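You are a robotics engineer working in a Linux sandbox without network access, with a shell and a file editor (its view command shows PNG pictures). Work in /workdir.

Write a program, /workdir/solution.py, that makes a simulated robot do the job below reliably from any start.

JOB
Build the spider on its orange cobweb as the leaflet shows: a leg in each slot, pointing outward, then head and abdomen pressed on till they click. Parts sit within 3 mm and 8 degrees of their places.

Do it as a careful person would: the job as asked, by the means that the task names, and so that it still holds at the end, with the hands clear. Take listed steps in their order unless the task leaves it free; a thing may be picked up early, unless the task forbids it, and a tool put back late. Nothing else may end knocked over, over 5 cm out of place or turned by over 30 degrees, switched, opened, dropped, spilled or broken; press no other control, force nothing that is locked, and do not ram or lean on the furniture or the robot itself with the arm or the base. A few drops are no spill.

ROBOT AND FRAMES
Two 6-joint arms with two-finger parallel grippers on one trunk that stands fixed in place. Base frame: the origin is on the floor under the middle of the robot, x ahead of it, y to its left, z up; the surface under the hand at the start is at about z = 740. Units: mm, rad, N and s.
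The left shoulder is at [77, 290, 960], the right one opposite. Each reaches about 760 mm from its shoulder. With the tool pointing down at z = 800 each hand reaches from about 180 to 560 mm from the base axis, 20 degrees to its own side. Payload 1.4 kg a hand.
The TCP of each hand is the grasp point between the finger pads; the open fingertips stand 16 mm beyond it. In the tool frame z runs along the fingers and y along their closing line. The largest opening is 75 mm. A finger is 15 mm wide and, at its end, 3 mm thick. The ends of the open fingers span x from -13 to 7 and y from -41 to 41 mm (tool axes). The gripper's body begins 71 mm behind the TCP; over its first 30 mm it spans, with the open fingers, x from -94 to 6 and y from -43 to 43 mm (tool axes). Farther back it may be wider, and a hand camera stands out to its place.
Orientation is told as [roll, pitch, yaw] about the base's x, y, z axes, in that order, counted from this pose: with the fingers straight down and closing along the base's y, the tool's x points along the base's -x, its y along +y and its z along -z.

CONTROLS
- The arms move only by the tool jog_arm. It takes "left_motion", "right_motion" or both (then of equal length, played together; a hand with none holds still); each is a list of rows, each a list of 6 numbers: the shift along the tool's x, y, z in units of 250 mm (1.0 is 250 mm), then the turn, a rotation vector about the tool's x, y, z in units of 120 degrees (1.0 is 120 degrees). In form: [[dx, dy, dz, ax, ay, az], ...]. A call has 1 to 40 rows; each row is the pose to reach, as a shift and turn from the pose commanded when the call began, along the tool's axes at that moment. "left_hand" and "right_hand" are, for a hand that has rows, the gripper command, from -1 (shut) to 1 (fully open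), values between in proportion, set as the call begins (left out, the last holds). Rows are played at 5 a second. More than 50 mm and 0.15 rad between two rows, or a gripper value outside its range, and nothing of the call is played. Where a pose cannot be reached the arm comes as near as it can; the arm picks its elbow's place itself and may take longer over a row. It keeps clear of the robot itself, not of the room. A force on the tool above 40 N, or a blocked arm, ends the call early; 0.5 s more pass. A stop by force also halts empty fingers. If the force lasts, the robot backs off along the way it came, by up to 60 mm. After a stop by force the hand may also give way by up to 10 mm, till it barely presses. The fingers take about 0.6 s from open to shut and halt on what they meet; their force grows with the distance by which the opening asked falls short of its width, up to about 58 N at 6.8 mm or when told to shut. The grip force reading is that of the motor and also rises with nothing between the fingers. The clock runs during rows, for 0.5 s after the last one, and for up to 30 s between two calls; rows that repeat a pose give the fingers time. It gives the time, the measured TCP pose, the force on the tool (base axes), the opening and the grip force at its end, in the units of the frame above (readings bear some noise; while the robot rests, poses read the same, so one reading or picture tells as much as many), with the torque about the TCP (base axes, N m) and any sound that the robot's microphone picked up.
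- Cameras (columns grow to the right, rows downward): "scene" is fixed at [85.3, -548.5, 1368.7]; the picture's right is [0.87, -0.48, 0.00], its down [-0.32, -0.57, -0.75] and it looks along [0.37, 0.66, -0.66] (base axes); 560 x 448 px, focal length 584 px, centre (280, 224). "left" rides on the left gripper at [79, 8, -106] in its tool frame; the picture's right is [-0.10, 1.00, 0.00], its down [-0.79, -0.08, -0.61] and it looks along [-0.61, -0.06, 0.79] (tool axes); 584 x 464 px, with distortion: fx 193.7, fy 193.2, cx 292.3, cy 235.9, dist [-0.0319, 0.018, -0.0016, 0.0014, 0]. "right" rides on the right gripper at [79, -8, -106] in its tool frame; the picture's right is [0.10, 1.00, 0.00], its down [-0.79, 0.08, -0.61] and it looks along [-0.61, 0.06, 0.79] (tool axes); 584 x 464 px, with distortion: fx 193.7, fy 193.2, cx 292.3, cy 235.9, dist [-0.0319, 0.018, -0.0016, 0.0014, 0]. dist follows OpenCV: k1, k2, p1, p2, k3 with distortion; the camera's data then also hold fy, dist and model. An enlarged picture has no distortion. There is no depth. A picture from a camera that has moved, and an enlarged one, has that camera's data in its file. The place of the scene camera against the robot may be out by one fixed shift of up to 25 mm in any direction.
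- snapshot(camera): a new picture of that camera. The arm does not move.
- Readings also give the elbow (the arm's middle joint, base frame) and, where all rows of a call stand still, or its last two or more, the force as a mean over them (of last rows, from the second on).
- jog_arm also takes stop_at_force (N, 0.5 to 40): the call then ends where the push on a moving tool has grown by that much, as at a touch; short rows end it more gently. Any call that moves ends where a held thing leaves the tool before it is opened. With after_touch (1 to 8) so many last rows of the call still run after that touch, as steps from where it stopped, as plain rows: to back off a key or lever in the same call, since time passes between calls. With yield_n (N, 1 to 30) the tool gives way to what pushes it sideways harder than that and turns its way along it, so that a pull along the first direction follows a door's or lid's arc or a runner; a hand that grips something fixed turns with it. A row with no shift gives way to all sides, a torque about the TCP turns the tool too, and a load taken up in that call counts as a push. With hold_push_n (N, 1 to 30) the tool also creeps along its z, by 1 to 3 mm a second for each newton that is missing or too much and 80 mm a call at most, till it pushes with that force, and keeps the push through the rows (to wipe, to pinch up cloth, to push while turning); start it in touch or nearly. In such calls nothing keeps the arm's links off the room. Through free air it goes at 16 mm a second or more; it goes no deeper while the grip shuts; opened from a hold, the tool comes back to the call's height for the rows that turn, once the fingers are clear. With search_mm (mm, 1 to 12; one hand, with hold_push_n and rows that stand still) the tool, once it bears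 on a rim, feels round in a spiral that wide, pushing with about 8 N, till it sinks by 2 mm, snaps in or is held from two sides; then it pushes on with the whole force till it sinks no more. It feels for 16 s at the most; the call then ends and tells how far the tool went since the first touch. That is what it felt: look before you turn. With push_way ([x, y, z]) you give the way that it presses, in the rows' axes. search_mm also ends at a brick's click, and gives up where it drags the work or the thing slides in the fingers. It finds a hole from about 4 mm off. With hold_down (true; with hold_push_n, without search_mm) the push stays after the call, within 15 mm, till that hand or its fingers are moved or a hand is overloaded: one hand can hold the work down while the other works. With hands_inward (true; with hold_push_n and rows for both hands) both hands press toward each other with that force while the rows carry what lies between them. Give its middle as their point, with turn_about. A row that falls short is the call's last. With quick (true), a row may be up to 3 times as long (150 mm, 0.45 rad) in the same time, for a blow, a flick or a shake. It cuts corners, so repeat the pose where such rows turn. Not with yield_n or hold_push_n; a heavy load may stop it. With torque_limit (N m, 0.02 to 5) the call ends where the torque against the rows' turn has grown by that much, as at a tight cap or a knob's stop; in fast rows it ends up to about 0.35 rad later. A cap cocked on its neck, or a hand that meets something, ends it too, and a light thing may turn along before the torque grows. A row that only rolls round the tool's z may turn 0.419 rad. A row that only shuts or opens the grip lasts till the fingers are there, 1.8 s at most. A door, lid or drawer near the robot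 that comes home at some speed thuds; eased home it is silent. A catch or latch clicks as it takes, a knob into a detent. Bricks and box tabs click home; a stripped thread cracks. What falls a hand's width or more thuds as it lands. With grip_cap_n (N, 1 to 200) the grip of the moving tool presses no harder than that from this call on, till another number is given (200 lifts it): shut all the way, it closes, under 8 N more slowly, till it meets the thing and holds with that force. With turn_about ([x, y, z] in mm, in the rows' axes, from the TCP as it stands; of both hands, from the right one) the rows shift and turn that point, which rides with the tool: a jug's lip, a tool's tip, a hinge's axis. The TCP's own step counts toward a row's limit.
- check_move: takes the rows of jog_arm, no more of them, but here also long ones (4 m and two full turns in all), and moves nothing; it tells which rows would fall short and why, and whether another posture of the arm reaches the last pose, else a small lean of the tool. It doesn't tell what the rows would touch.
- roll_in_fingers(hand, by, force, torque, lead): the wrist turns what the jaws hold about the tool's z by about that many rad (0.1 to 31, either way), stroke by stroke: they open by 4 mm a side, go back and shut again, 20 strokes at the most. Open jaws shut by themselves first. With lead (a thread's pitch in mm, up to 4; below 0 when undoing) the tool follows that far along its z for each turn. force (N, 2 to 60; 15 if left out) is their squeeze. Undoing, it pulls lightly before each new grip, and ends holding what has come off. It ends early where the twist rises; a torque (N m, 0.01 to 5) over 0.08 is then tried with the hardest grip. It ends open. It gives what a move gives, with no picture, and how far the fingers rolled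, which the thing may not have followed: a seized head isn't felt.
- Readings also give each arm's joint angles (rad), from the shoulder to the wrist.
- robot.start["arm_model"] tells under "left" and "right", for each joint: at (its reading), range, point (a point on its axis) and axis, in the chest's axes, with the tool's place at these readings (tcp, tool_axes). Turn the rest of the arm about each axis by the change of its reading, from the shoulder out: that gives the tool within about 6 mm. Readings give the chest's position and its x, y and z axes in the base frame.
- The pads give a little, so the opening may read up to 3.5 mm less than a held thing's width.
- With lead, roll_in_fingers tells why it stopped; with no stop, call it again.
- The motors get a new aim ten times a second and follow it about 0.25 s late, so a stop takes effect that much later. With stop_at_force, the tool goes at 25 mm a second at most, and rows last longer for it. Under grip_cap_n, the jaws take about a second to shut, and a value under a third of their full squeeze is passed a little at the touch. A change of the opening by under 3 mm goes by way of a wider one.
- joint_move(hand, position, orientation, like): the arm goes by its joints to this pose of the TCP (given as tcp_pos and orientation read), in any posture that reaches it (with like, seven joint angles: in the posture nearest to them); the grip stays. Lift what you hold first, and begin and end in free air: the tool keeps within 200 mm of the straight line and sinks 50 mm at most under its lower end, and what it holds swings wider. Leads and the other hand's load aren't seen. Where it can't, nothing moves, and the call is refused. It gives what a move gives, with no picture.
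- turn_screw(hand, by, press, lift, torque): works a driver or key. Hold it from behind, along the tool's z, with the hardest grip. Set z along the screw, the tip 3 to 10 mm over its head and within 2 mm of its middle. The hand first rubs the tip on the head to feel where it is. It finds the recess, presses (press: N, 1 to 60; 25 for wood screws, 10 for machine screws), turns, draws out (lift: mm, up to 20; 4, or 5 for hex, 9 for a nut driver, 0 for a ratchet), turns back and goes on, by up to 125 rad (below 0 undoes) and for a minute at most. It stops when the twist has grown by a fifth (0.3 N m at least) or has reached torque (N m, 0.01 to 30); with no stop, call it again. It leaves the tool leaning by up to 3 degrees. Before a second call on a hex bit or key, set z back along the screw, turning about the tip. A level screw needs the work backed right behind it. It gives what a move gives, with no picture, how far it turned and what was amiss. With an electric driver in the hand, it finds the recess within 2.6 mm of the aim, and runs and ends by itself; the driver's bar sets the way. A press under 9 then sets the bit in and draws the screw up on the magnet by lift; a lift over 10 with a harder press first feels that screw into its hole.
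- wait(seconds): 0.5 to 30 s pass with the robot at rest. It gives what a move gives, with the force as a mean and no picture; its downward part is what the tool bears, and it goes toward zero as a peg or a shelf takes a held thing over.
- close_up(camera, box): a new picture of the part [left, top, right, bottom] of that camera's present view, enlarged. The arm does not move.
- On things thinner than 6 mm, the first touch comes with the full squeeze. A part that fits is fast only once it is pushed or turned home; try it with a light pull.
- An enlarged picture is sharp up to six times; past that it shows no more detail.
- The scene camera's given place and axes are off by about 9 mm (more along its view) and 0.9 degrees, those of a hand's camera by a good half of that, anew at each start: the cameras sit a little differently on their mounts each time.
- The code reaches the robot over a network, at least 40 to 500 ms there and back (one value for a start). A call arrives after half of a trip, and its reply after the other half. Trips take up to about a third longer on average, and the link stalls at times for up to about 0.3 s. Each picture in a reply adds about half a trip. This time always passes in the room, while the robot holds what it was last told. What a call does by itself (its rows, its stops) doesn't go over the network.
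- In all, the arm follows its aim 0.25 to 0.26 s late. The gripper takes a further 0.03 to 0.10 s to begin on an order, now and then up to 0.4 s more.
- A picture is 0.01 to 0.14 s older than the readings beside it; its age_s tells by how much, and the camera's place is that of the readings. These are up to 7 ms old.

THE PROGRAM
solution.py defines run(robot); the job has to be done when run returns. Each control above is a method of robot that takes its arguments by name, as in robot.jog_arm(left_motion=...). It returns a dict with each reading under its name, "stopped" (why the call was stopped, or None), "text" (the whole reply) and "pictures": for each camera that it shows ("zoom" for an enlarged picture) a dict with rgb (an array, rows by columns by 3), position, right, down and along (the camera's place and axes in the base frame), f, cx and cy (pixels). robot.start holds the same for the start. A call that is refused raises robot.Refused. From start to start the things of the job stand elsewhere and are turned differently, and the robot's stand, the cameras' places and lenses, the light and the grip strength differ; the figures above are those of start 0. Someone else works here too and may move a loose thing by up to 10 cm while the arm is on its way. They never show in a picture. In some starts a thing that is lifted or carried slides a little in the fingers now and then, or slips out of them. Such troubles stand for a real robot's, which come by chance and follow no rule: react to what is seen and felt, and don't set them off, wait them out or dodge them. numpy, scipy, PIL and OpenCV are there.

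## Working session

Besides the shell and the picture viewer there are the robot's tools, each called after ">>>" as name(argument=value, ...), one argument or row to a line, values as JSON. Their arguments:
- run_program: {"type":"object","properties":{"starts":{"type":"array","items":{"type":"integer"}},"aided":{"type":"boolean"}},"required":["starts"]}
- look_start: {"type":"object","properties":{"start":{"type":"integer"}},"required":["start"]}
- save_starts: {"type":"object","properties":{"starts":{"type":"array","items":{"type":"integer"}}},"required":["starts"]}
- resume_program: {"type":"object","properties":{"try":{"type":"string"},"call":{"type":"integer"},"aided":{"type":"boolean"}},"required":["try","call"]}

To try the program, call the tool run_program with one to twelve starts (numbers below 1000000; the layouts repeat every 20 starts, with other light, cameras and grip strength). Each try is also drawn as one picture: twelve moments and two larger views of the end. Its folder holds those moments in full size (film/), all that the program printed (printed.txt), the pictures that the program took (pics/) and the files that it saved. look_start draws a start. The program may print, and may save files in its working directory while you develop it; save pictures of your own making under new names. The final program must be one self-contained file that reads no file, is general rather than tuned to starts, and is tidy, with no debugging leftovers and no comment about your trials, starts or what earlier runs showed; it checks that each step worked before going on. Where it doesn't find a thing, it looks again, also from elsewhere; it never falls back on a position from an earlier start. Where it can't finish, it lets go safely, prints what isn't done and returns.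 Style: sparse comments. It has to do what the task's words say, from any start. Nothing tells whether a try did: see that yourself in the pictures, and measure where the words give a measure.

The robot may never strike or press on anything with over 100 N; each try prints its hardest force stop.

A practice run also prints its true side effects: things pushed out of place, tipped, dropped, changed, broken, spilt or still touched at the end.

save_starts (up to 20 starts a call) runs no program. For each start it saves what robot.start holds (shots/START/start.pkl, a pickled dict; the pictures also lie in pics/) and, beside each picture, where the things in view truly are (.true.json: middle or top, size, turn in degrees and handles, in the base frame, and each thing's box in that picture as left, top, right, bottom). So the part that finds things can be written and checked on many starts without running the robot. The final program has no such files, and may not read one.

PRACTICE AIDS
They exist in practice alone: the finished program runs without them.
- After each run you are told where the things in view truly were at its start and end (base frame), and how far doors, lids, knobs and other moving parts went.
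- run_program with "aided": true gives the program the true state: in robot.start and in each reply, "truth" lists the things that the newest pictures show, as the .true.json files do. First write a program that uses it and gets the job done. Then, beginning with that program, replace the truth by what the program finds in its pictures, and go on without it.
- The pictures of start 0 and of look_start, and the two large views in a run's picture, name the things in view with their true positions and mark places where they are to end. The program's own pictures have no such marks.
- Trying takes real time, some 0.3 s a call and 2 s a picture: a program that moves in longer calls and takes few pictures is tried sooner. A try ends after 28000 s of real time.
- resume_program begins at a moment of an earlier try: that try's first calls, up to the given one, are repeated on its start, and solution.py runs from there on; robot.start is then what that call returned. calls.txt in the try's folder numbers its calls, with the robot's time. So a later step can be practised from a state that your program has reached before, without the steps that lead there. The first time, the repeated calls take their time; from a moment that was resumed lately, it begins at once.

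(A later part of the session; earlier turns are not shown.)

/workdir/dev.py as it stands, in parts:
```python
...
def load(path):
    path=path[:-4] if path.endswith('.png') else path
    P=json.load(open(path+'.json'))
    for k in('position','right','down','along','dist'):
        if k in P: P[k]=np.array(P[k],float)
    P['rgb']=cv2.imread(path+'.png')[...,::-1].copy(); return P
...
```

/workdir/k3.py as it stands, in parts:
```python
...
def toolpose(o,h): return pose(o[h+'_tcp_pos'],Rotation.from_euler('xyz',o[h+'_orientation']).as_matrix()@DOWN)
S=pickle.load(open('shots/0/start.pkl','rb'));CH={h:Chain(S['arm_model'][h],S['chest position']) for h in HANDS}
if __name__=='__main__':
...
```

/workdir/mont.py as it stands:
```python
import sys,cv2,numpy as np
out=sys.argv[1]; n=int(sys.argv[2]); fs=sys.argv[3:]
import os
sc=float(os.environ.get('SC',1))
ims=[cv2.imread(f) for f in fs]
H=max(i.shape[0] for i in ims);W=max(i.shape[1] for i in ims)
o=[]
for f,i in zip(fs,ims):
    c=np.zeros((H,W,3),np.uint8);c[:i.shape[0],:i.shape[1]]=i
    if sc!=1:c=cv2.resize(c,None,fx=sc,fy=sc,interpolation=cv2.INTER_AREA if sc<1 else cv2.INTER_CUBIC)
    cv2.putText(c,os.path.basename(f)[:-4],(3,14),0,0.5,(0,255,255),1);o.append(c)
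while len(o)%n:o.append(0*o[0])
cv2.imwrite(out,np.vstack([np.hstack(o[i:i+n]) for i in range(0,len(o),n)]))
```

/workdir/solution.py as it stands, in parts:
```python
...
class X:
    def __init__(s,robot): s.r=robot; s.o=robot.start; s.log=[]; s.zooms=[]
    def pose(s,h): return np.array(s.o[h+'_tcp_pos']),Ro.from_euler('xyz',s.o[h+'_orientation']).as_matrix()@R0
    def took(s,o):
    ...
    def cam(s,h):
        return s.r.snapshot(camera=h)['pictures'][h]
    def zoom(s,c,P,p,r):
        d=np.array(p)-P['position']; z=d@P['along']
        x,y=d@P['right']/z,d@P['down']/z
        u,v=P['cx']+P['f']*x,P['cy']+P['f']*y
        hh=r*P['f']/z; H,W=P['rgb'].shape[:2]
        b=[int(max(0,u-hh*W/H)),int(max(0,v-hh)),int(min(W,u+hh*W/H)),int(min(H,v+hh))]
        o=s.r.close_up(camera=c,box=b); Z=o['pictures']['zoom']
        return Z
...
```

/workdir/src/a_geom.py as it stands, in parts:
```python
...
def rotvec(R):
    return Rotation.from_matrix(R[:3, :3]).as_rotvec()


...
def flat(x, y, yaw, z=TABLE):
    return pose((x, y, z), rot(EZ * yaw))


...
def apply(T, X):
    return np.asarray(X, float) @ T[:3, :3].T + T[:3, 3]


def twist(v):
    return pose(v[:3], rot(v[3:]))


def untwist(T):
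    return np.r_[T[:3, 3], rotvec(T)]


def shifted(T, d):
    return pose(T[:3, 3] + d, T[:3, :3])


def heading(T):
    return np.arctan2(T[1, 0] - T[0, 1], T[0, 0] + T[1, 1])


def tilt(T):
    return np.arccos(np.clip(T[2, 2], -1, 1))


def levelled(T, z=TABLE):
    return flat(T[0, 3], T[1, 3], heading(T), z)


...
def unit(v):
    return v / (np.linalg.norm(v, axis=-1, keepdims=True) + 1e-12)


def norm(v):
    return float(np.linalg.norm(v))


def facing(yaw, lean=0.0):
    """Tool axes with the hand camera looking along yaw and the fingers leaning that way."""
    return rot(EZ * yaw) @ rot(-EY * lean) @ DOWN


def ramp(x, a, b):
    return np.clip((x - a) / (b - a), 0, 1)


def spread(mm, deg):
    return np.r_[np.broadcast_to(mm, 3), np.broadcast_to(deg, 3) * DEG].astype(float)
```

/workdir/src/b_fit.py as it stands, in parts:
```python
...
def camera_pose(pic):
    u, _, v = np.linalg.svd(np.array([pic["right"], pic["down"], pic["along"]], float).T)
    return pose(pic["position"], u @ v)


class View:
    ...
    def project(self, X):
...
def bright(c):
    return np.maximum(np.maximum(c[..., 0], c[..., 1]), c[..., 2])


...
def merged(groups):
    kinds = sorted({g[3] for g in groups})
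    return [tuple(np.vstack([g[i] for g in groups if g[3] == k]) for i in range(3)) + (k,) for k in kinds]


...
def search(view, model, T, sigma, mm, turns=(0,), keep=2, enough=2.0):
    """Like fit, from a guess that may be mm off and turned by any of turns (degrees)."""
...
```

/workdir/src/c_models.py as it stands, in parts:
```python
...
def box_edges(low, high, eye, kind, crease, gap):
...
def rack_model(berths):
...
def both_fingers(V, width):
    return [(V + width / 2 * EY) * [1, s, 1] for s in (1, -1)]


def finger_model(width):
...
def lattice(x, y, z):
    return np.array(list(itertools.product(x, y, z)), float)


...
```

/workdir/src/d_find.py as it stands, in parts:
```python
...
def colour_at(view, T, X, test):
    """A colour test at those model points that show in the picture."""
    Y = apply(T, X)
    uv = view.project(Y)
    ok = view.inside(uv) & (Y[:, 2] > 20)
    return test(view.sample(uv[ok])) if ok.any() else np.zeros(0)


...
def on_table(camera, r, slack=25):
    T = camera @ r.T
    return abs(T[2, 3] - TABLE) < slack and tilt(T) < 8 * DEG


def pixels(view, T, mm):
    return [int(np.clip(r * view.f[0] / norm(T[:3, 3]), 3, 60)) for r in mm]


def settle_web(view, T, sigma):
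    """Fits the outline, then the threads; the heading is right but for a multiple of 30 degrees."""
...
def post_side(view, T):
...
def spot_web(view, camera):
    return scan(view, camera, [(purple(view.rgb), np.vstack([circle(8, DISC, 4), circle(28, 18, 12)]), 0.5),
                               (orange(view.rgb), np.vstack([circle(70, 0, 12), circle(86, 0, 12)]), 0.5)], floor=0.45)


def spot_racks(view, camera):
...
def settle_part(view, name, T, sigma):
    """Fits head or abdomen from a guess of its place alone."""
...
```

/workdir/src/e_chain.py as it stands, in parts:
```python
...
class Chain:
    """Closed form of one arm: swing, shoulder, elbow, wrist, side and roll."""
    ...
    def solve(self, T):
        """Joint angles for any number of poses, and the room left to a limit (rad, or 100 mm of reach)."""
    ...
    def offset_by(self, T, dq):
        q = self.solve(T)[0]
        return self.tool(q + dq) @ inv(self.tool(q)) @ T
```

```bash
cd /workdir && cat > src/f_arm.py <<'E'


# ---------------------------------------------------------------- one arm with its camera

ROW = np.r_[np.full(3, 250.0), np.full(3, 120 * DEG)]
CRUISE = TABLE + 140


class Trouble(Exception):
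    pass


class Link:
    """The robot, with its latest readings."""

    def __init__(self, robot):
        self.robot, self.readings = robot, dict(robot.start)

    def call(self, control, **arguments):
        reply = getattr(self.robot, control)(**arguments)
        self.readings.update(reply)
        return reply


class Arm:
    def __init__(self, link, name):
        start = link.readings
        self.link, self.name, self.side = link, name, 1 if name == "left" else -1
        self.chain = Chain(start["arm_model"][name], np.array(start["chest position"], float))
        self.offsets, self.gain, self.calibrated = np.zeros(6), np.ones(3), False
        self.lens = View(start["pictures"][name])
        self.mount = inv(self.read) @ camera_pose(start["pictures"][name])

    def reading(self, key):
        return np.array(self.link.readings[f"{self.name}_{key}"], float)

    @property
    def read(self):
        return pose(self.reading("tcp_pos"), Rotation.from_euler("xyz", self.reading("orientation")).as_matrix() @ DOWN)

    @property
    def tool(self):
        return self.chain.offset_by(self.read, self.offsets)

    @property
    def camera(self):
        return self.tool @ self.mount

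    @property
    def width(self):
        return float(self.reading("width"))

    def room(self, T):
        return self.chain.room(T, self.offsets)

    def eased(self, T, room=0.08):
        """T, tipped as little as needed to be within easy reach."""
        axis = rot(EZ * self.chain.solve(T)[0][0])[:, 1]
        tips = [pose(T[:3, 3], rot(axis * a * DEG) @ T[:3, :3]) for a in sorted(range(-40, 41, 2), key=abs)]
        return tips[int(np.argmax(np.minimum(self.room(np.array(tips)), room)))]

    def line(self, A, B, step):
        a, b = self.chain.solve(A)[0], self.chain.solve(B)[0]
        n = int(max(1, np.ceil(norm(B[:3, 3] - A[:3, 3]) / step), np.ceil(np.abs(b - a)[[0, 4, 5]].sum() / 0.11),
                    np.ceil(abs((b - a)[1:4].sum()) / 0.06)))
        return [pose(A[:3, 3] + t * (B[:3, 3] - A[:3, 3]), self.chain.tool(a + t * (b - a))[:3, :3])
                for t in np.arange(1, n + 1) / n]

    def play(self, poses, opening=None, **options):
        here = inv(self.read)
        rows = [untwist(here @ self.chain.offset_by(T, -self.offsets)) / ROW for T in poses]
        options[self.name + "_motion"] = [row.tolist() for row in rows]
        if opening is not None:
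            options[self.name + "_hand"] = float(np.clip(opening / 37.5 - 1, -1, 1))
        return self.link.call("jog_arm", **options)

    def move(self, *goals, step=25.0, opening=None):
        """Goes through the goals in free air."""
        path = [self.tool]
        for T in goals:
            path += self.line(path[-1], T, step)
        path = path[1:]
        while path:
            count = len(path) if len(path) <= 24 else min(24, len(path) // 2)
            piece, path = path[:count], path[count:]
            here = self.tool
            if norm(piece[0][:3, 3] - here[:3, 3]) > 45 or norm(rotvec(inv(here) @ piece[0])) > 0.13:
                piece = self.line(here, piece[0], step)[:12] + piece[1:]
            stopped = self.play(piece + piece[-1:], opening)["stopped"]
            opening = None
            if stopped:
                raise Trouble(f"the {self.name} arm was stopped: {stopped}")

    def settle(self, T, within=0.4, tries=4):
        for _ in range(tries):
            if norm((inv(self.tool) @ T)[:3, 3]) < within and norm(rotvec(inv(self.tool) @ T)) < 0.6 * DEG:
                break
            self.move(T, step=8)

    def overhead(self, T):
        return self.eased(shifted(T, EZ * max(0.0, CRUISE - T[2, 3])))

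    def travel(self, T, opening=None):
        """Up, across and down to T."""
        if opening is not None and abs(opening - self.width) < 1:
            opening = None
        self.move(self.overhead(self.tool), self.overhead(T), opening=opening)
        self.move(T, step=15)

    def park(self):
        T = pose((250, 390 * self.side, 960), facing(0))
        if norm(self.tool[:3, 3] - T[:3, 3]) > 60:
            self.move(self.overhead(self.tool), self.eased(T), step=35)

    def grip(self, opening):
        return self.play([self.tool] * 4, opening)

    def picture(self, at=None, radius=0.0, masked=True):
        """The whole view, or an enlargement round the point at."""
        if at is None:
            pic = self.link.call("snapshot", camera=self.name)["pictures"][self.name]
        else:
            p = apply(inv(self.camera), at)
            size = np.array([self.lens.w, self.lens.h])
            half = size / 2 * np.clip(2 * radius * self.lens.f[0] * norm(p) / max(p[2], 20) ** 2 / size[1], 1 / 6, 0.9)
            middle = np.clip(self.lens.project(p), half + 1, size - half - 1)
            box = [int(round(v)) for v in np.r_[middle - half, middle + half]]
            pic = self.link.call("close_up", camera=self.name, box=box)["pictures"]["zoom"]
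        view = View(pic, self.gain)
        if masked:
            view.mask = self.own_shape(view)
        return view

    def own_shape(self, view):
        mask = np.zeros((view.h, view.w), np.uint8)
        finger = np.stack([FINGER_NEAR, FINGER_NEAR * [1, 0, 1], FINGER_FAR], 1)
        pieces = [V for i in range(3) for V in both_fingers(finger[i:i + 2].reshape(-1, 3), self.width + 0.6)]
        for V in pieces + [lattice((-94, 8), (-58, 58), (-60, -104)), lattice((-80, -8), (-34, 34), (-100, -135))]:
            uv = np.clip(view.project(apply(inv(self.mount), V)), -3000, 3000)
            cv2.fillConvexPoly(mask, cv2.convexHull(np.round(uv).astype(np.int32)), 1)
        return cv2.dilate(mask, np.ones((5, 5), np.uint8))

    def calibrate(self):
        """Finds where the camera really sits from the outline of the open fingers."""
        view = self.picture(apply(self.tool, (7, 0, -4)), 47, masked=False)
        model, T, way = finger_model(self.width), inv(self.mount), unit(self.mount[:3, 3])
        guesses = [search(view, model, T @ pose(d * way), spread(8, 0.4), 16, keep=3).T for d in (-12, -6, 0, 6, 12)]
        r = max((fit(view, model, S, spread(6, 0.4), T) for S in guesses), key=lambda r: r.hits)
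        if r.share > 0.55:
            self.mount, self.calibrated = inv(r.T), True


class Chart:
    """Where things stand. Sightings of the web and the racks also teach the arms their joint offsets."""

    MARKS = ("web", "rack0", "rack1")

    def __init__(self, arms):
        self.arms, self.things = arms, {}
        self.cov = np.diag(np.r_[np.tile(np.array([0.8, 1.5, 2, 2.5, 2, 3]) * DEG, 2), np.ones(9)] ** 2)

    def index(self, name):
        return 12 + 3 * self.MARKS.index(name) + np.arange(3)

    def put(self, name, T):
        self.things[name] = levelled(T)
        if name in self.MARKS:
            self.loosen(name, 60, 20)

    def loosen(self, name, mm, deg):
        k = self.index(name)
        self.cov[k, k] += spread(mm, deg)[[0, 1, 5]] ** 2

    def sighted(self, arm, name, r):
        seen = arm.camera @ r.T
        if name not in self.things or (name == "web" and norm(seen[:2, 3] - self.things[name][:2, 3]) > 40):
            self.put(name, seen)

        def gap(A, B):
            return np.r_[A[:3, 3] - B[:3, 3], rotvec(A[:3, :3] @ B[:3, :3].T)]

        joints = 6 * self.arms.index(arm) + np.arange(6)
        self.cov[joints, joints] += (0.12 * DEG) ** 2
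        H = np.zeros((6, len(self.cov)))
        for k, dq in zip(joints, np.eye(6) * 1e-4):
            H[:, k] = gap(seen, arm.chain.offset_by(arm.read, arm.offsets + dq) @ arm.mount @ r.T) / 1e-4
        H[[0, 1, 5], self.index(name)] = 1
        turn, lever = np.kron(np.eye(2), seen[:3, :3]), np.eye(6)
        lever[:3, 3:] = np.cross(np.eye(3), seen[:3, 3] - arm.tool[:3, 3]).T
        noise = turn @ r.cov @ turn.T + lever @ np.diag(spread(1.2, 0.3) ** 2) @ lever.T
        K = self.cov @ H.T @ np.linalg.inv(H @ self.cov @ H.T + noise)
        x = K @ gap(seen, self.things[name])
        self.cov = self.cov - K @ H @ self.cov
        for k, a in enumerate(self.arms):
            a.offsets = a.offsets + x[6 * k:6 * k + 6]
        for mark in set(self.MARKS) & set(self.things):
            T, d = self.things[mark], x[self.index(mark)]
            self.things[mark] = flat(T[0, 3] + d[0], T[1, 3] + d[1], heading(T) + d[2])
E
cat > src/g_look.py <<'E'


# ---------------------------------------------------------------- looking for the kit

RACKS = ("rack0", "rack1")
PARTS = ("head", "abdomen")
# x, y, z of the left hand, its heading and its lean in degrees; the right hand mirrors them.
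LOOKOUTS = ((285, 125, 1050, -12, 20), (300, 140, 990, -10, 0), (400, 110, 980, -10, 22), (420, 170, 960, -80, 10),
            (330, 230, 970, -25, 10))


class Scout:
    def __init__(self, robot):
        self.link = Link(robot)
        self.arms = [Arm(self.link, name) for name in HANDS]
        self.chart = Chart(self.arms)
        self.things = self.chart.things
        self.racked = {}

    def balance(self, arm, view):
        """Takes the camera's colour cast from the palest things in its view."""
        c = view.rgb[(view.mask == 0) & (bright(view.rgb) < 250)]
        white = np.median(c[c.min(1) >= np.percentile(c.min(1), 88)], 0)
        arm.gain = arm.gain * np.array([1.07, 1.0, 0.94]) * white.mean() / white

    def find_web(self, arm, view):
        for T in spot_web(view, arm.camera):
            r = fit(view, web_outline, T, spread(25, 4), reaches=pixels(view, T, (22, 14, 8, 4)))
            if r.share < 0.25 or not on_table(arm.camera, r, 70):
                continue
            near = arm.picture((arm.camera @ r.T)[:3, 3], 112)
            r = settle_web(near, r.T, spread(25, 4))
            T = post_side(near, r.T)
            if r.share > 0.4 and r.hits > 100 and T is not None and on_table(arm.camera, r, 45):
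                self.chart.sighted(arm, "web", fit(near, web_and_slots, T, spread(25, 4), reaches=(3, 3)))
                return True
        return False

    def find_racks(self, arm, view):
        model, sigma = rack_model(BERTHS), spread(15, (2, 2, 6))
        for T in spot_racks(view, arm.camera):
            free = [n for n in RACKS if n not in self.things]
            middle = apply(arm.camera @ T, 20 * EX + 25 * EZ)
            if not free or any(norm(middle[:2] - self.things[n][:2, 3]) < 110 for n in RACKS if n not in free):
                continue
            near = arm.picture(middle, 110)
            guesses = [T @ pose(y * EY) for y in (0, -42, 42)]
            r = max((search(near, model, S, sigma, 14, (0, -4, 4), enough=0.6) for S in guesses), key=lambda r: r.hits)
            r = fit(near, model, r.T, sigma, reaches=(5, 3, 3))
            filled = [colour_at(near, r.T, LEG_SPINE[8:] + y * EY, lambda c: ramp(bright(c), 130, 100)) for y in BERTHS]
            if r.share > 0.4 and on_table(arm.camera, r) and all(len(f) > 8 and f.mean() > 0.6 for f in filled):
                self.chart.sighted(arm, free[0], r)
                self.racked[free[0]] = list(BERTHS)

    def find_part(self, arm, view, name):
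        sigma = spread((20, 20, 4), (1, 1, 20))
        for T in (spot_head if name == "head" else spot_abdomen)(view, arm.camera):
            p = (arm.camera @ T)[:3, 3]
            if any(norm(p[:2] - S[:2, 3]) < (90 if n == "web" else 30) for n, S in self.things.items()):
                continue
            if settle_part(view, name, T, sigma).share < 0.3:
                continue
            r = settle_part(arm.picture(p + 15 * EZ, 55), name, T, sigma)
            if r.share > 0.45 and on_table(arm.camera, r, 12):
                self.chart.put(name, arm.camera @ r.T)
                return

    def survey(self, wanted):
        """Looks from one place after another till all that is wanted is on the chart."""
        for x, y, z, yaw, lean in LOOKOUTS:
            for arm in self.arms:
                if all(n in self.things for n in wanted) and all(a.calibrated for a in self.arms):
                    return
                self.make_way(arm)
                T = pose((x, y * arm.side, z), facing(yaw * arm.side * DEG, lean * DEG))
                arm.move(arm.overhead(arm.tool), arm.eased(T), step=35, opening=75)
                fresh = not arm.calibrated
                if fresh:
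                    arm.calibrate()
                    if not arm.calibrated:
                        continue
                view = arm.picture()
                if fresh:
                    self.balance(arm, view)
                    view.rgb *= np.float32(arm.gain)
                if fresh or "web" not in self.things:
                    self.find_web(arm, view)
                if not all(n in self.things for n in RACKS):
                    self.find_racks(arm, view)
                for name in PARTS:
                    if name in wanted and name not in self.things:
                        self.find_part(arm, view, name)
        missing = [n for n in wanted if n not in self.things]
        if missing:
            raise Trouble("could not find: " + ", ".join(missing))

    def make_way(self, arm):
        for other in self.arms:
            if other is not arm:
                other.park()
E
cat > src/z_debug.py <<'E'


# ---- development hooks
import pickle as _pk, time as _tm, traceback as _tb
np.set_printoptions(precision=2, suppress=True, linewidth=170)
LOG = []
_call = Link.call
def _logged(self, control, **a):
    try:
        r = _call(self, control, **a)
    except Exception as e:
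        LOG.append((control, a, e.__class__.__name__ + ':' + str(e))); raise
    LOG.append((control, a, {k: ({c: {x: y for x, y in p.items() if x != 'rgb'} for c, p in v.items()} if k == 'pictures' else v) for k, v in r.items()}))
    return r
Link.call = _logged
def say(*a): print('#%d' % len(LOG), *a)
def fmt(T): return '(%.1f %.1f %.1f y%.1f t%.1f)' % (T[0, 3], T[1, 3], T[2, 3] - TABLE, heading(T) / DEG, tilt(T) / DEG)
def guarded(f):
    def run(robot):
        t = _tm.process_time()
        try: f(robot)
        except Exception: _tb.print_exc(file=__import__('sys').stdout)
        finally:
            if not hasattr(robot, 'replay'): _pk.dump(({k: v for k, v in robot.start.items() if k != 'pictures'}, LOG), open('log.pkl', 'wb'))
            print('calls', len(LOG), 'pics', sum(c[0] in ('snapshot', 'close_up') for c in LOG), 'cpu %.0f' % (_tm.process_time() - t))
    return run
E
cat > src/x1.py <<'E'
@guarded
def run(robot):
    j = Scout(robot)
    try: j.survey(("web",) + RACKS + PARTS)
    finally:
        print({n: fmt(T) for n, T in j.things.items()})
E
cat > build.sh <<'E'
#!/bin/sh
cd /workdir && cat src/[a-w]_*.py src/z_debug.py ${1:+src/$1.py} > solution.py && python3 -c "import ast;ast.parse(open('solution.py').read())" && wc -l solution.py
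E
chmod +x build.sh && ./build.sh x1
```

```text
1083 solution.py
```

>>> run_program(
  starts=[1,8],
)

```text
start 1: the program ran to its end; ended at 27 s after 15 calls; force stops 0; side effects: none; picture: runs/008_start1/film.png
truly, at the start (base frame, mm): cobweb stand middle [449.0, -23.0, 760.0], turned -85.0 degrees; spider leg middle [388.0, 154.0, 772.0], turned 90.0 degrees; spider leg middle [430.0, 154.0, 772.0], turned 90.0 degrees; spider leg middle [472.0, 154.0, 772.0], turned 90.0 degrees; spider leg middle [514.0, 154.0, 772.0], turned 90.0 degrees; spider leg middle [388.0, -190.0, 772.0], turned -90.0 degrees; spider leg middle [430.0, -190.0, 772.0], turned -90.0 degrees; spider leg middle [472.0, -190.0, 772.0], turned -90.0 degrees; spider leg middle [514.0, -190.0, 772.0], turned -90.0 degrees; spider head middle [603.0, 5.0, 753.0], turned 117.0 degrees; spider abdomen middle [282.0, -8.0, 761.0], turned 138.0 degrees; ribcage middle [321.0, -358.0, 765.0], turned -98.0 degrees; backbone middle [401.0, -338.0, 758.0], turned -70.0 degrees; leg bone middle [514.0, -331.0, 767.0], turned 180.0 degrees; grinning skull middle [402.0, -428.0, 773.0], turned -105.0 degrees; leg bone middle [514.0, -369.0, 767.0], turned 180.0 degrees
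truly, at the end (base frame, mm): cobweb stand middle [449.0, -23.0, 760.0], turned -85.0 degrees; spider leg middle [388.0, 154.0, 772.0], turned 90.0 degrees; spider leg middle [430.0, 154.0, 772.0], turned 90.0 degrees; spider leg middle [472.0, 154.0, 772.0], turned 90.0 degrees; spider leg middle [514.0, 154.0, 772.0], turned 90.0 degrees; spider leg middle [388.0, -190.0, 772.0], turned -90.0 degrees; spider leg middle [430.0, -190.0, 772.0], turned -90.0 degrees; spider leg middle [472.0, -190.0, 772.0], turned -90.0 degrees; spider leg middle [514.0, -190.0, 772.0], turned -90.0 degrees; spider head middle [603.0, 5.0, 753.0], turned 117.0 degrees; spider abdomen middle [282.0, -8.0, 761.0], turned 138.0 degrees; ribcage middle [321.0, -358.0, 765.0], turned -98.0 degrees; backbone middle [401.0, -338.0, 758.0], turned -70.0 degrees; leg bone middle [514.0, -331.0, 767.0], turned 180.0 degrees; grinning skull middle [402.0, -428.0, 773.0], turned -105.0 degrees; leg bone middle [514.0, -369.0, 767.0], turned 180.0 degrees
{'web': '(452.6 -30.8 0.0 y-87.2 t0.0)', 'rack0': '(459.6 115.5 0.0 y88.0 t0.0)', 'rack1': '(450.1 -166.6 0.0 y-91.9 t0.0)', 'head': '(616.5 -6.4 0.0 y112.2 t0.0)', 'abdomen': '(288.4 -6.9 0.0 y136.5 t0.0)'}
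calls 15 pics 11 cpu 7

start 8: the program ran to its end; ended at 32 s after 15 calls; force stops 0; side effects: none; picture: runs/008_start8/film.png
truly, at the start (base frame, mm): cobweb stand middle [550.0, 30.0, 760.0], turned 1.0 degrees; spider leg middle [438.0, 204.0, 772.0], turned 90.0 degrees; spider leg middle [480.0, 204.0, 772.0], turned 90.0 degrees; spider leg middle [522.0, 204.0, 772.0], turned 90.0 degrees; spider leg middle [564.0, 204.0, 772.0], turned 90.0 degrees; spider leg middle [438.0, -140.0, 772.0], turned -90.0 degrees; spider leg middle [480.0, -140.0, 772.0], turned -90.0 degrees; spider leg middle [522.0, -140.0, 772.0], turned -90.0 degrees; spider leg middle [564.0, -140.0, 772.0], turned -90.0 degrees; spider head middle [329.0, -214.0, 753.0], turned 174.0 degrees; spider abdomen middle [378.0, 30.0, 761.0], turned 116.0 degrees; pelvis middle [366.0, -408.0, 753.0], turned -80.0 degrees; ribcage middle [371.0, -308.0, 765.0], turned -98.0 degrees; grinning skull middle [452.0, -378.0, 773.0], turned -105.0 degrees; backbone middle [451.0, -288.0, 758.0], turned -70.0 degrees; graveyard plinth middle [501.0, -543.0, 771.0], turned -90.0 degrees
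truly, at the end (base frame, mm): cobweb stand middle [550.0, 30.0, 760.0], turned 1.0 degrees; spider leg middle [438.0, 204.0, 772.0], turned 90.0 degrees; spider leg middle [480.0, 204.0, 772.0], turned 90.0 degrees; spider leg middle [522.0, 204.0, 772.0], turned 90.0 degrees; spider leg middle [564.0, 204.0, 772.0], turned 90.0 degrees; spider leg middle [438.0, -140.0, 772.0], turned -90.0 degrees; spider leg middle [480.0, -140.0, 772.0], turned -90.0 degrees; spider leg middle [522.0, -140.0, 772.0], turned -90.0 degrees; spider leg middle [564.0, -140.0, 772.0], turned -90.0 degrees; spider head middle [329.0, -214.0, 753.0], turned 174.0 degrees; spider abdomen middle [378.0, 30.0, 761.0], turned 116.0 degrees; ribcage middle [371.0, -308.0, 765.0], turned -98.0 degrees; backbone middle [451.0, -288.0, 758.0], turned -70.0 degrees; grinning skull middle [452.0, -378.0, 773.0], turned -105.0 degrees; pelvis middle [366.0, -408.0, 753.0], turned -80.0 degrees; leg bone middle [564.0, -281.0, 767.0], turned 180.0 degrees
{'web': '(560.8 31.5 0.0 y0.6 t0.0)', 'rack0': '(511.7 175.5 0.0 y89.8 t0.0)', 'rack1': '(510.9 -106.7 0.0 y-90.2 t0.0)', 'head': '(343.9 -212.9 0.0 y174.2 t0.0)', 'abdomen': '(394.8 31.5 0.0 y116.7 t0.0)'}
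calls 15 pics 10 cpu 8
```

```bash
cd /workdir && ls runs/008_start1 && cat runs/008_start1/calls.txt | cut -c1-150 | head -8 && python3 - <<'E'
import pickle
S,L=pickle.load(open('/workdir/runs/008_start1/log.pkl','rb'))
for c,a,r in L[:5]: print(c,list(r.keys())[:8],r['text'][:400].replace('\n','|'))
E
cat > src/h_legs.py <<'E'


# ---------------------------------------------------------------- the legs

def grasp(point, yaw, lean, pad):
    """Tool pose in a thing's axes that puts the spot pad of the fingers on its point."""
    return pose(point, facing(yaw, lean)) @ pose(-np.array(pad, float))


LEG_LEANS = np.arange(-20, 26, 5)
LEG_GRASPS = np.array([grasp((6, 0, 30), 0, lean * DEG, (1, 0, 16)) for lean in LEG_LEANS])
LEG_SEATS = np.array([flat(0, 0, a, PLATE) @ pose(SLOT_R * EX) for a in SLOTS])
SLOT_DEPTH = DISC - PLATE - TAB[0][2]


def tab_model(eye):
    return merged(box_edges(*TAB, eye, "black", None, 0.5))


class Builder(Scout):
    def see_rack(self, arm, rack, y, radius, mm):
        T = inv(arm.camera) @ self.things[rack]
        view = arm.picture(apply(self.things[rack], (8, y, 22)), radius)
        r = search(view, rack_model(self.racked[rack]), T, spread(8, 1.2), mm, enough=0.6)
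        say('rack', '%.2f %d' % (r.share, r.hits), untwist(inv(T) @ r.T) / spread(1, 1))
        if r.share < 0.3:
            raise Trouble("lost the rack")
        self.chart.sighted(arm, rack, r)
        return arm.camera @ r.T @ pose(y * EY)

    def see_web(self, arm, at, radius, mm):
        T = inv(arm.camera) @ self.things["web"]
        view = arm.picture(at, radius)
        r = search(view, web_and_slots, T, spread(8, 1.5), mm, enough=0.6)
        say('web', '%.2f %d' % (r.share, r.hits), untwist(inv(T) @ r.T) / spread(1, 1))
        self.chart.sighted(arm, "web", r)
        return view, arm.camera @ r.T

    def pick_leg(self, arm, rack, y, G):
        arm.travel(shifted(self.things[rack] @ pose(y * EY) @ G, 50 * EZ), 30)
        leg = self.see_rack(arm, rack, y, 85, 14)
        arm.move(shifted(leg @ G, 42 * EZ), leg @ G, step=8)
        arm.settle(leg @ G, 0.8, 1)
        arm.grip(0)
        leg = self.see_rack(arm, rack, y, 60, 4)
        held = inv(arm.tool) @ leg
        say('held', untwist(G @ held) / spread(1, 1), arm.width)
        arm.move(shifted(arm.tool, 25 * EZ), step=6)
        self.racked[rack].remove(y)
        return held

    def insert_leg(self, arm, slot, held):
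        v = untwist(LEG_GRASPS[4] @ held)
        held = inv(LEG_GRASPS[4]) @ twist(v * [1, 0, 1, 0, 1, 0])
        def goal(web, gap):
            return shifted(web @ LEG_SEATS[slot], (SLOT_DEPTH + gap) * EZ) @ inv(held)
        arm.travel(goal(self.things["web"], 36))
        for k, (radius, mm, gap) in enumerate(((70, 14, 8), (42, 4, 3), (36, 3, 1.5), (36, 2, 1.5), (36, 2, 1.5), (36, 2, None))):
            view, web = self.see_web(arm, apply(arm.tool @ held, (0, 0, 8)), radius, mm)
            T = inv(arm.mount) @ held
            r = search(view, tab_model, T, spread(0.8, 0.7), 2 if k else 3)
            say('tab', '%.2f' % r.share, untwist(inv(T) @ r.T) / spread(1, 1))
            if k == 0:
                held = arm.mount @ r.T
            off = untwist(inv(web @ LEG_SEATS[slot]) @ arm.tool @ held)
            say('off', off / spread(1, 1) - [0, 0, SLOT_DEPTH, 0, 0, 0])
            if gap is None or (k >= 2 and np.abs(off[:2]).max() < 0.35):
                break
            arm.move(goal(web, gap), step=6)
            say('miss', (arm.tool - goal(web, gap))[:3, 3], arm.reading('contact_force'))
        o = arm.play(arm.line(arm.tool, shifted(arm.tool, -(off[2] + 2) * EZ), 2) + [shifted(arm.tool, -(off[2] + 2) * EZ)], stop_at_force=12)
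        say('down', o['stopped'], arm.reading('contact_force'), o['text'][-150:] if 'sound' in o['text'].lower() or 'click' in o['text'] else '')
        view, web = self.see_web(arm, apply(arm.tool @ held, (0, 0, 8)), 42, 3)
        off = untwist(inv(web @ LEG_SEATS[slot]) @ arm.tool @ held)
        say('end', off / spread(1, 1))
        arm.grip(16)
        arm.move(shifted(arm.tool, 45 * EZ), step=8)
E
cat > src/x2.py <<'E'
@guarded
def run(robot):
    j = Builder(robot)
    j.survey(("web",) + RACKS)
    for arm, slots in zip(j.arms, ((0, 1), (4, 5))):
        pass
    todo = list(range(8))
    for arm in j.arms[::-1]:
        rack = max(RACKS, key=lambda n: j.things[n][1, 3] * arm.side)
        j.make_way(arm)
        for y in BERTHS[1:3]:
            slot = max(todo, key=lambda s: arm.room(j.things['web'] @ LEG_SEATS[s] @ LEG_GRASPS[4])); todo.remove(slot)
            say('LEG', arm.name, y, slot)
            j.insert_leg(arm, slot, j.pick_leg(arm, rack, y, LEG_GRASPS[4]))
    arm.picture()
E
./build.sh x2
```

```text
calls.txt
film
film.png
pics
printed.txt
solution.py
1 4.3 s jog_arm
2 6.7 s jog_arm
3 6.9 s close_up
4 7.6 s snapshot
5 8.1 s close_up
6 9.2 s close_up
7 10.8 s close_up
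8 12.6 s close_up
1169 solution.pyTraceback (most recent call last):
  File "<stdin>", line 2, in <module>
FileNotFoundError: [Errno 2] No such file or directory: '/workdir/runs/008_start1/log.pkl'
```

>>> run_program(
  starts=[0],
)

```text
start 0: the program ran to its end; ended at 171 s after 119 calls; force stops 0; side effects: none; picture: runs/009_start0/film.png
truly, at the start (base frame, mm): cobweb stand middle [388.0, -3.0, 760.0], turned -93.0 degrees; spider leg middle [338.0, 154.0, 772.0], turned 90.0 degrees; spider leg middle [380.0, 154.0, 772.0], turned 90.0 degrees; spider leg middle [422.0, 154.0, 772.0], turned 90.0 degrees; spider leg middle [464.0, 154.0, 772.0], turned 90.0 degrees; spider leg middle [338.0, -190.0, 772.0], turned -90.0 degrees; spider leg middle [380.0, -190.0, 772.0], turned -90.0 degrees; spider leg middle [422.0, -190.0, 772.0], turned -90.0 degrees; spider leg middle [464.0, -190.0, 772.0], turned -90.0 degrees; spider head middle [263.0, 145.0, 753.0], turned 0.0 degrees; spider abdomen middle [223.0, -85.0, 761.0], turned 91.0 degrees; backbone middle [351.0, -338.0, 758.0], turned -70.0 degrees; leg bone middle [464.0, -331.0, 767.0], turned 180.0 degrees; ribcage middle [271.0, -358.0, 765.0], turned -98.0 degrees; leg bone middle [464.0, -369.0, 767.0], turned 180.0 degrees; grinning skull middle [352.0, -428.0, 773.0], turned -105.0 degrees
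truly, at the end (base frame, mm): cobweb stand middle [388.0, -3.0, 760.0], turned -93.0 degrees; spider leg middle [338.0, 154.0, 772.0], turned 90.0 degrees; spider leg middle [344.0, -37.0, 776.0], turned -141.0 degrees; spider leg middle [429.0, 33.0, 776.0], turned 41.0 degrees; spider leg middle [338.0, -190.0, 772.0], turned -90.0 degrees; spider leg middle [348.0, 35.0, 776.0], turned 136.0 degrees; spider leg middle [425.0, -43.0, 776.0], turned -47.0 degrees; spider leg middle [464.0, -190.0, 772.0], turned -90.0 degrees; spider head middle [263.0, 145.0, 753.0], turned 0.0 degrees; spider abdomen middle [223.0, -85.0, 761.0], turned 91.0 degrees; ribcage middle [271.0, -358.0, 765.0], turned -98.0 degrees; grinning skull middle [352.0, -428.0, 773.0], turned -105.0 degrees; pelvis middle [266.0, -458.0, 753.0], turned -80.0 degrees; backbone middle [351.0, -338.0, 758.0], turned -70.0 degrees; leg bone middle [464.0, -369.0, 767.0], turned 180.0 degrees; leaflet middle [657.0, -52.0, 873.0], turned -81.0 degrees
.06  0.08 -0.1  -0.08]
#82 tab 0.73 [-1.07  0.19 -1.96  0.58  0.18 -0.38]
#82 off [0.63 0.38 3.9  0.22 0.09 0.25]
#83 miss [-0.22  0.44 -2.81] [ 4.5 -2.3  0.3]
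#84 web 0.69 125 [ 0.45 -0.66  0.31  0.14 -0.14  0.02]
#84 tab 0.66 [ 0.98 -0.17  0.07  0.32  0.27 -1.23]
#84 off [ 0.63 -0.07 -1.73 -0.17 -0.12  0.21]
#85 miss [ 1.23 -1.06  1.58] [-4.6  5.1  0.5]
#86 web 0.72 133 [-0.03 -0.87 -0.26 -0.15 -0.03 -0.04]
#86 tab 0.64 [ 0.23  0.11 -0.79  0.3   0.15  0.62]
#86 off [ 0.4  -1.91  3.52 -0.17 -0.13 -0.06]
#87 miss [-1.6  -0.27 -0.86] [ 1.6 -0.8  0.3]
#88 web 0.67 128 [ 0.29 -0.03  0.41  0.12 -0.21  0.04]
#88 tab 0.55 [ 1.27 -0.45  1.42 -0.57  0.27  1.12]
#88 off [-1.42  1.34  0.21  0.47  0.03 -0.18]
#89 down stopped in row 6 (left hand): the force on the tool changed by as much as was asked; the commanded pose now lies on the row's line, as far along as the tool got [-0.9  0.7  1.4] 
#90 web 0.72 173 [-0.18 -0.38 -0.35 -0.07  0.04 -0.02]
#90 end [-1.74  1.17 11.46  0.15  0.44 -0.07]
#92 LEG left 21.0 4
#95 rack 0.85 345 [ 3.22 -1.19 -0.44 -0.11 -0.45  0.38]
#99 rack 0.91 252 [-0.14  0.18 -0.59  0.31 -0.43  0.12]
#99 held [-1.05  0.34  0.79  0.26 -0.05  0.08] 6.9
#104 web 0.77 333 [ 2.    2.21  2.67  0.   -0.72 -0.06]
#104 tab 0.54 [ 0.51 -0.4  -0.33 -1.07  0.21 -1.76]
#104 off [ 2.43 -3.4  35.31 -1.23  0.69 -1.91]
#105 miss [ 0.74  0.29 -0.45] [-2.4  2.1  1. ]
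#106 web 0.74 185 [-0.39  0.82  0.41 -0.22 -0.53  0.17]
#106 tab 0.51 [ 0.5   0.28 -0.15  0.93  0.15  0.22]
#106 off [ 0.02  0.41  7.95 -0.53  0.46 -0.46]
#107 miss [-0.16  1.22 -2.31] [ 3.3 -3.9  0.4]
#108 web 0.71 140 [-0.02  0.16  0.61 -0.16 -0.39  0.11]
#108 tab 0.46 [ 0.81 -0.3   0.38 -0.14  0.07 -0.99]
#108 off [-0.49 -1.22  0.09 -0.07 -0.19  0.01]
#109 miss [-0.34  0.96 -0.99] [ 1.  -1.3 -2.8]
#110 web 0.71 140 [ 0.33 -0.26  0.54 -0.14 -0.23 -0.08]
#110 tab 0.46 [ 0.8  -0.3   0.38 -0.13  0.08 -0.96]
#110 off [-0.49 -1.16  0.15 -0.05 -0.2   0.01]
#111 miss [ 0.38 -1.59  0.59] [-0.3  1.6 -2.2]
#112 web 0.71 142 [ 1.22 -0.88  0.17  0.01 -0.17 -0.19]
#112 tab 0.54 [-0.2  -0.44  0.43  0.05  0.07  0.61]
#112 off [-0.6   1.47  2.18  0.36 -0.12  0.5 ]
#113 miss [ 0.18 -0.59  0.89] [ 2.6 -2.9 -1.6]
#114 web 0.69 138 [ 0.12 -0.9  -0.06 -0.1  -0.04 -0.1 ]
#114 tab 0.63 [-0.74 -0.62 -0.49 -1.17  0.06 -0.52]
#114 off [0.02 1.15 2.47 0.24 0.07 0.22]
#115 down None [-3.3  3.1  1.8] 
#116 web 0.72 162 [ 0.26 -0.26 -0.74 -0.03 -0.02 -0.03]
#116 end [ 0.49 -0.27  0.34 -0.04  0.09  0.09]
calls 119 pics 45 cpu 14
```

```bash
cd /workdir && ls runs/009_start0 runs/007_start0 runs/008_start8; head -62 runs/009_start0/printed.txt; cd runs/009_start0/pics; SC=0.65 python3 /workdir/mont.py /workdir/pics/a.png 4 095_zoom.png 099_zoom.png 104_zoom.png 106_zoom.png 108_zoom.png 116_zoom.png 088_zoom.png 090_zoom.png 119_left.png $(ls 0[2]*_zoom.png | head -3)
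```

```text
runs/007_start0:
calls.txt
film
film.png
log.pkl
pics
printed.txt
solution.py

runs/008_start8:
calls.txt
film
film.png
pics
printed.txt
solution.py

runs/009_start0:
calls.txt
film
film.png
pics
printed.txt
solution.py
#12 LEG right -21.0 0
#15 rack 0.84 395 [ 0.49 -0.29 -1.56  0.01 -0.2   0.01]
#19 rack 0.87 304 [ 1.95  0.47 -0.48 -0.1  -0.32 -0.2 ]
#19 held [ 1.22 -0.16  0.01 -0.05 -0.14 -0.08] 6.9
#24 web 0.92 400 [-1.32 -2.96  1.4   0.45  0.36  0.28]
#24 tab 0.82 [ 0.42  0.09 -0.09  0.14  0.11  0.48]
#24 off [-2.56 -1.23 36.17  0.8  -0.23  0.27]
#25 miss [-0.18  0.85 -1.31] [1.3 0.2 0.1]
#26 web 0.91 222 [-0.34 -0.5   0.64  0.11  0.25  0.02]
#26 tab 0.51 [-0.07 -0.1   0.24 -0.07 -0.01 -0.43]
#26 off [ 0.55 -0.78  6.32 -0.23  0.07  0.61]
#27 miss [0.71 0.14 1.41] [-0.3 -0.4  2.1]
#28 web 0.87 176 [ 0.85  0.38 -0.31  0.01  0.11 -0.12]
#28 tab 0.47 [-0.14  0.12  0.41  0.44  0.07 -0.81]
#28 off [ 0.6  -1.    4.93 -0.29  0.09  0.34]
#29 miss [-1.29 -0.26 -0.69] [-1.5 -1.3  1. ]
#30 web 0.91 180 [ 0.42 -0.13 -0.04  0.07  0.1  -0.03]
#30 tab 0.47 [-0.51 -0.14  0.19 -0.21  0.09 -0.43]
#30 off [ 0.46  1.02  0.71  0.27  0.13 -0.13]
#31 miss [ 0.13 -0.02 -2.41] [ 2.7  4.2 -0.8]
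#32 web 0.90 173 [ 0.37  0.57  0.63  0.03  0.19 -0.12]
#32 tab 0.54 [ 0.28 -0.06  0.98 -0.01  0.04 -1.52]
#32 off [ 0.49  0.33 -1.61  0.09  0.13 -0.14]
#33 miss [ 0.1   0.21 -1.32] [ 0.5  1.5 -2.2]
#34 web 0.89 175 [ 0.35  0.45  0.36  0.02  0.14 -0.01]
#34 tab 0.49 [-0.09 -0.17  0.43 -0.34 -0.04 -0.81]
#34 off [ 0.29 -0.04  0.06  0.12  0.12 -0.17]
#35 down None [-0.3  0.2  2. ] 
#36 web 0.91 209 [ 0.4  -0.04 -0.65 -0.02 -0.04  0.04]
#36 end [ 0.15 -0.14  2.89 -0.17  0.07 -0.2 ]
#38 LEG right 21.0 7
#42 rack 0.87 334 [ 0.87 -0.9  -1.06 -0.46  0.05 -0.05]
#46 rack 0.86 209 [ 0.05 -0.73 -0.33 -0.21 -0.11  0.  ]
#46 held [-0.72 -0.42  0.18  0.12 -0.01  0.28] 7.1
#50 web 0.86 364 [-1.85 -1.4   0.39 -0.3   0.3   0.13]
#50 tab 0.81 [ 0.36  0.22 -0.24  0.27  0.12  1.15]
#50 off [ 1.23 -1.64 36.77  0.36 -0.12  0.99]
#51 miss [ 1.15 -1.54  0.6 ] [0.1 0.4 1.8]
#52 web 0.87 214 [-0.49 -0.38  0.06 -0.19  0.1  -0.04]
#52 tab 0.62 [-0.79 -0.02 -0.83 -0.04  0.14 -0.17]
#52 off [ 1.63 -0.25  8.72  0.03 -0.02  0.73]
#53 miss [ 0.58 -0.2  -0.5 ] [1.3 0.9 1.3]
#54 web 0.81 155 [-1.13 -0.9   0.45 -0.06  0.19  0.09]
#54 tab 0.45 [-2.02  0.13 -0.64  0.28 -0.29 -0.09]
#54 off [ 1.59  0.08  2.16 -0.26  0.01 -0.19]
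#55 miss [-0.69 -0.21 -1.24] [2.3 1.1 0.6]
#56 web 0.85 160 [-0.86 -0.75  0.39  0.1   0.11  0.06]
#56 tab 0.51 [-0.05  0.1   0.28  0.26  0.06 -0.24]
#56 off [ 0.23 -0.86  0.02 -0.35  0.05 -0.29]
#57 miss [-0.15  0.97 -0.42] [-2.7 -2.6 -0.5]
#58 web 0.85 163 [-0.41 -0.67  0.14 -0.11  0.02  0.08]
#58 tab 0.33 [ 0.31  0.21  0.2   0.47  0.03 -0.52]
#58 off [-0.46  0.67  1.09  0.24 -0.27 -0.08]
#59 miss [0.89 0.62 1.21] [-3.9 -1.9 -0.7]
#60 web 0.87 168 [ 0.84  0.47  0.01 -0.07  0.05 -0.15]
#60 tab 0.47 [ 0.17  0.18 -0.19  0.3   0.14 -0.06]
#60 off [-1.07  1.72  2.83  0.35 -0.09 -0.07]
#61 down stopped in row 7 (right hand): the force on the tool changed by as much as was asked; the commanded pose now lies on the row's line, as far along as the tool got [-0.8 -0.8  2.8] 
#62 web 0.87 205 [-0.55 -0.62 -0.39 -0.09 -0.02  0.1 ]
#62 end [-1.46  0.78 11.77  0.26  0.53 -0.3 ]
#66 LEG left -21.0 3
#70 rack 0.80 384 [-2.51  1.88 -2.35  0.55 -0.9  -0.26][ WARN:0@0.025] global loadsave.cpp:275 findDecoder imread_('095_zoom.png'): can't open/read file: check file path/integrity
[ WARN:0@0.042] global loadsave.cpp:275 findDecoder imread_('104_zoom.png'): can't open/read file: check file path/integrity
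[ WARN:0@0.087] global loadsave.cpp:275 findDecoder imread_('088_zoom.png'): can't open/read file: check file path/integrity
[ WARN:0@0.087] global loadsave.cpp:275 findDecoder imread_('090_zoom.png'): can't open/read file: check file path/integrity
[ WARN:0@0.087] global loadsave.cpp:275 findDecoder imread_('119_left.png'): can't open/read file: check file path/integrity
Traceback (most recent call last):
  File "/workdir/mont.py", line 6, in <module>
    H=max(i.shape[0] for i in ims);W=max(i.shape[1] for i in ims)
  File "/workdir/mont.py", line 6, in <genexpr>
    H=max(i.shape[0] for i in ims);W=max(i.shape[1] for i in ims)
          ^^^^^^^
AttributeError: 'NoneType' object has no attribute 'shape'
```

View /workdir/pics/a.png

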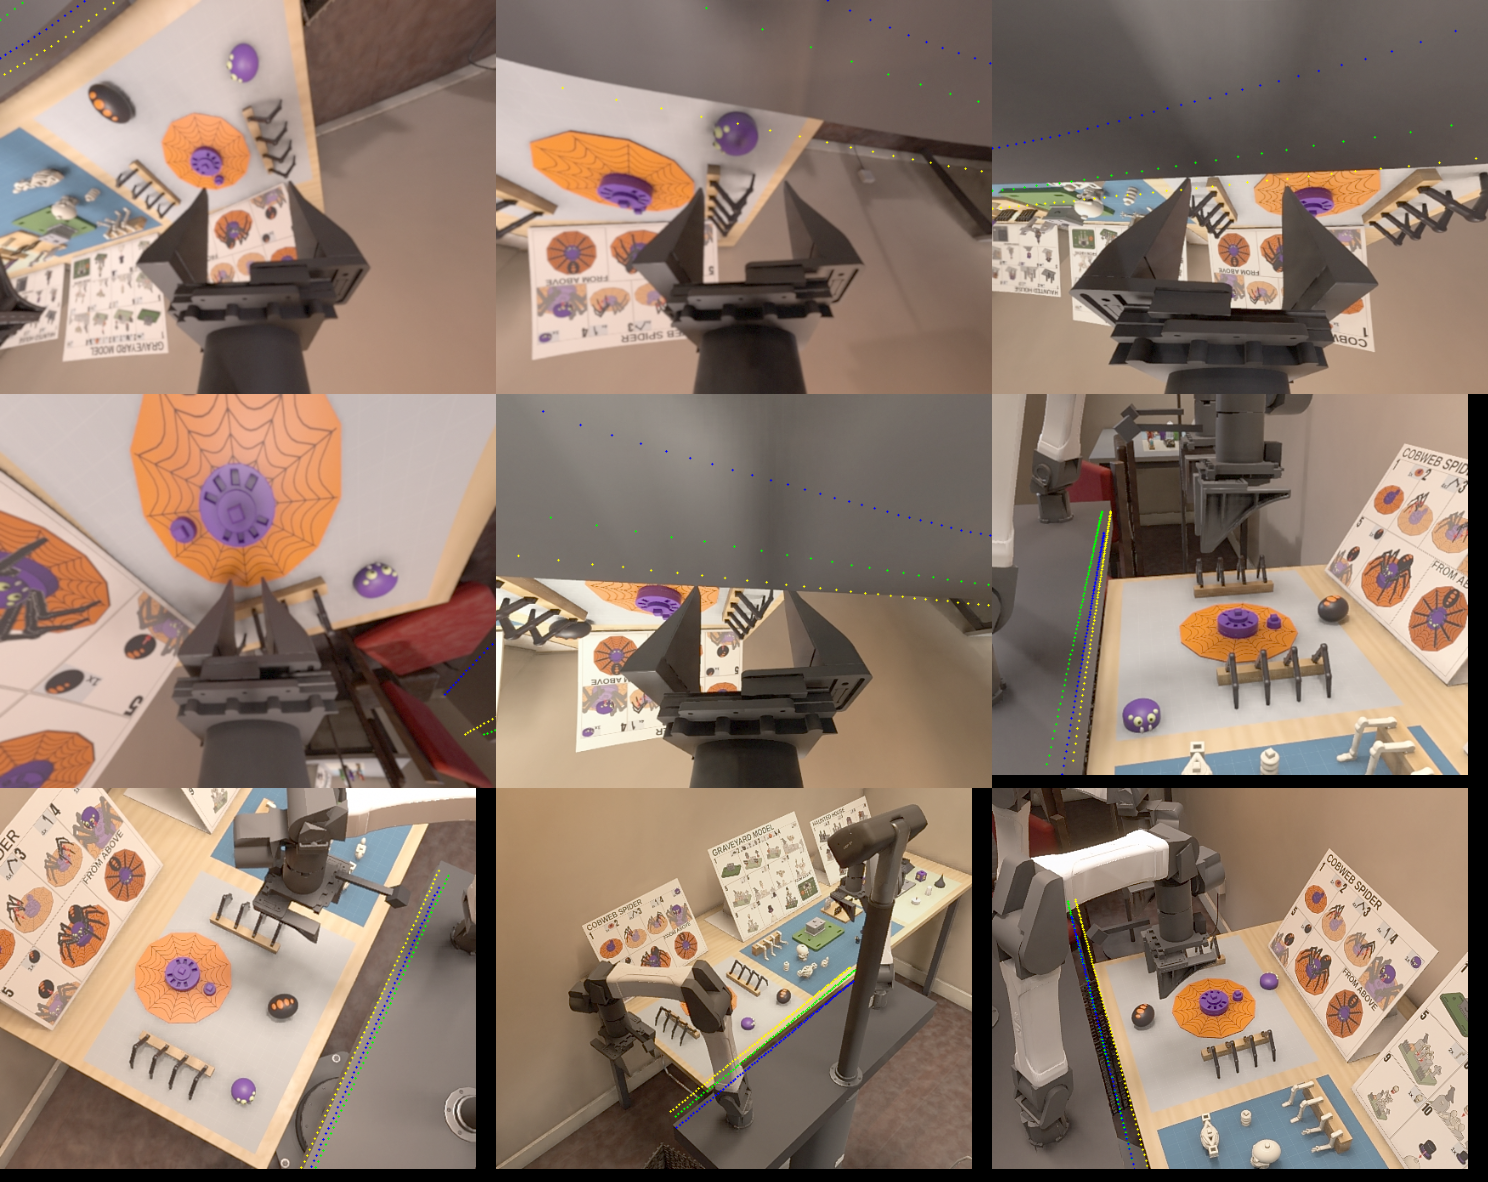

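```bash
cd /workdir && ls runs/009_start0/pics | grep png | tr '\n' ' '; grep -c -E "close_up|snapshot" runs/009_start0/calls.txt; ls runs/007_start0/pics | grep -c png
```

```text
000_left.png 000_right.png 000_scene.png 004_zoom.png 005_left.png 006_zoom.png 007_zoom.png 008_zoom.png 012_zoom.png 013_right.png 015_zoom.png 019_zoom.png 024_zoom.png 031_zoom.png 033_zoom.png 035_zoom.png 037_zoom.png 040_zoom.png 042_zoom.png 044_zoom.png 053_zoom.png 058_zoom.png 063_zoom.png 065_zoom.png 067_zoom.png 069_zoom.png 072_zoom.png 074_zoom.png 076_zoom.png 087_zoom.png 092_zoom.png 097_zoom.png 099_zoom.png 101_zoom.png 103_zoom.png 106_zoom.png 108_zoom.png 110_zoom.png 116_zoom.png 121_zoom.png 127_zoom.png 130_zoom.png 132_zoom.png 134_zoom.png 136_zoom.png 138_zoom.png 140_zoom.png 144_left.png 45
39
```

```bash
cd /workdir && sed -i "s/if not hasattr(robot, 'replay')/if type(robot).__name__ != 'Replay'/" src/z_debug.py && cd runs/009_start0/pics; SC=0.65 python3 /workdir/mont.py /workdir/pics/a.png 4 019_zoom.png 024_zoom.png 031_zoom.png 033_zoom.png 042_zoom.png 044_zoom.png 074_zoom.png 076_zoom.png 127_zoom.png 130_zoom.png 140_zoom.png 144_left.png
```

```text
(no output)
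```

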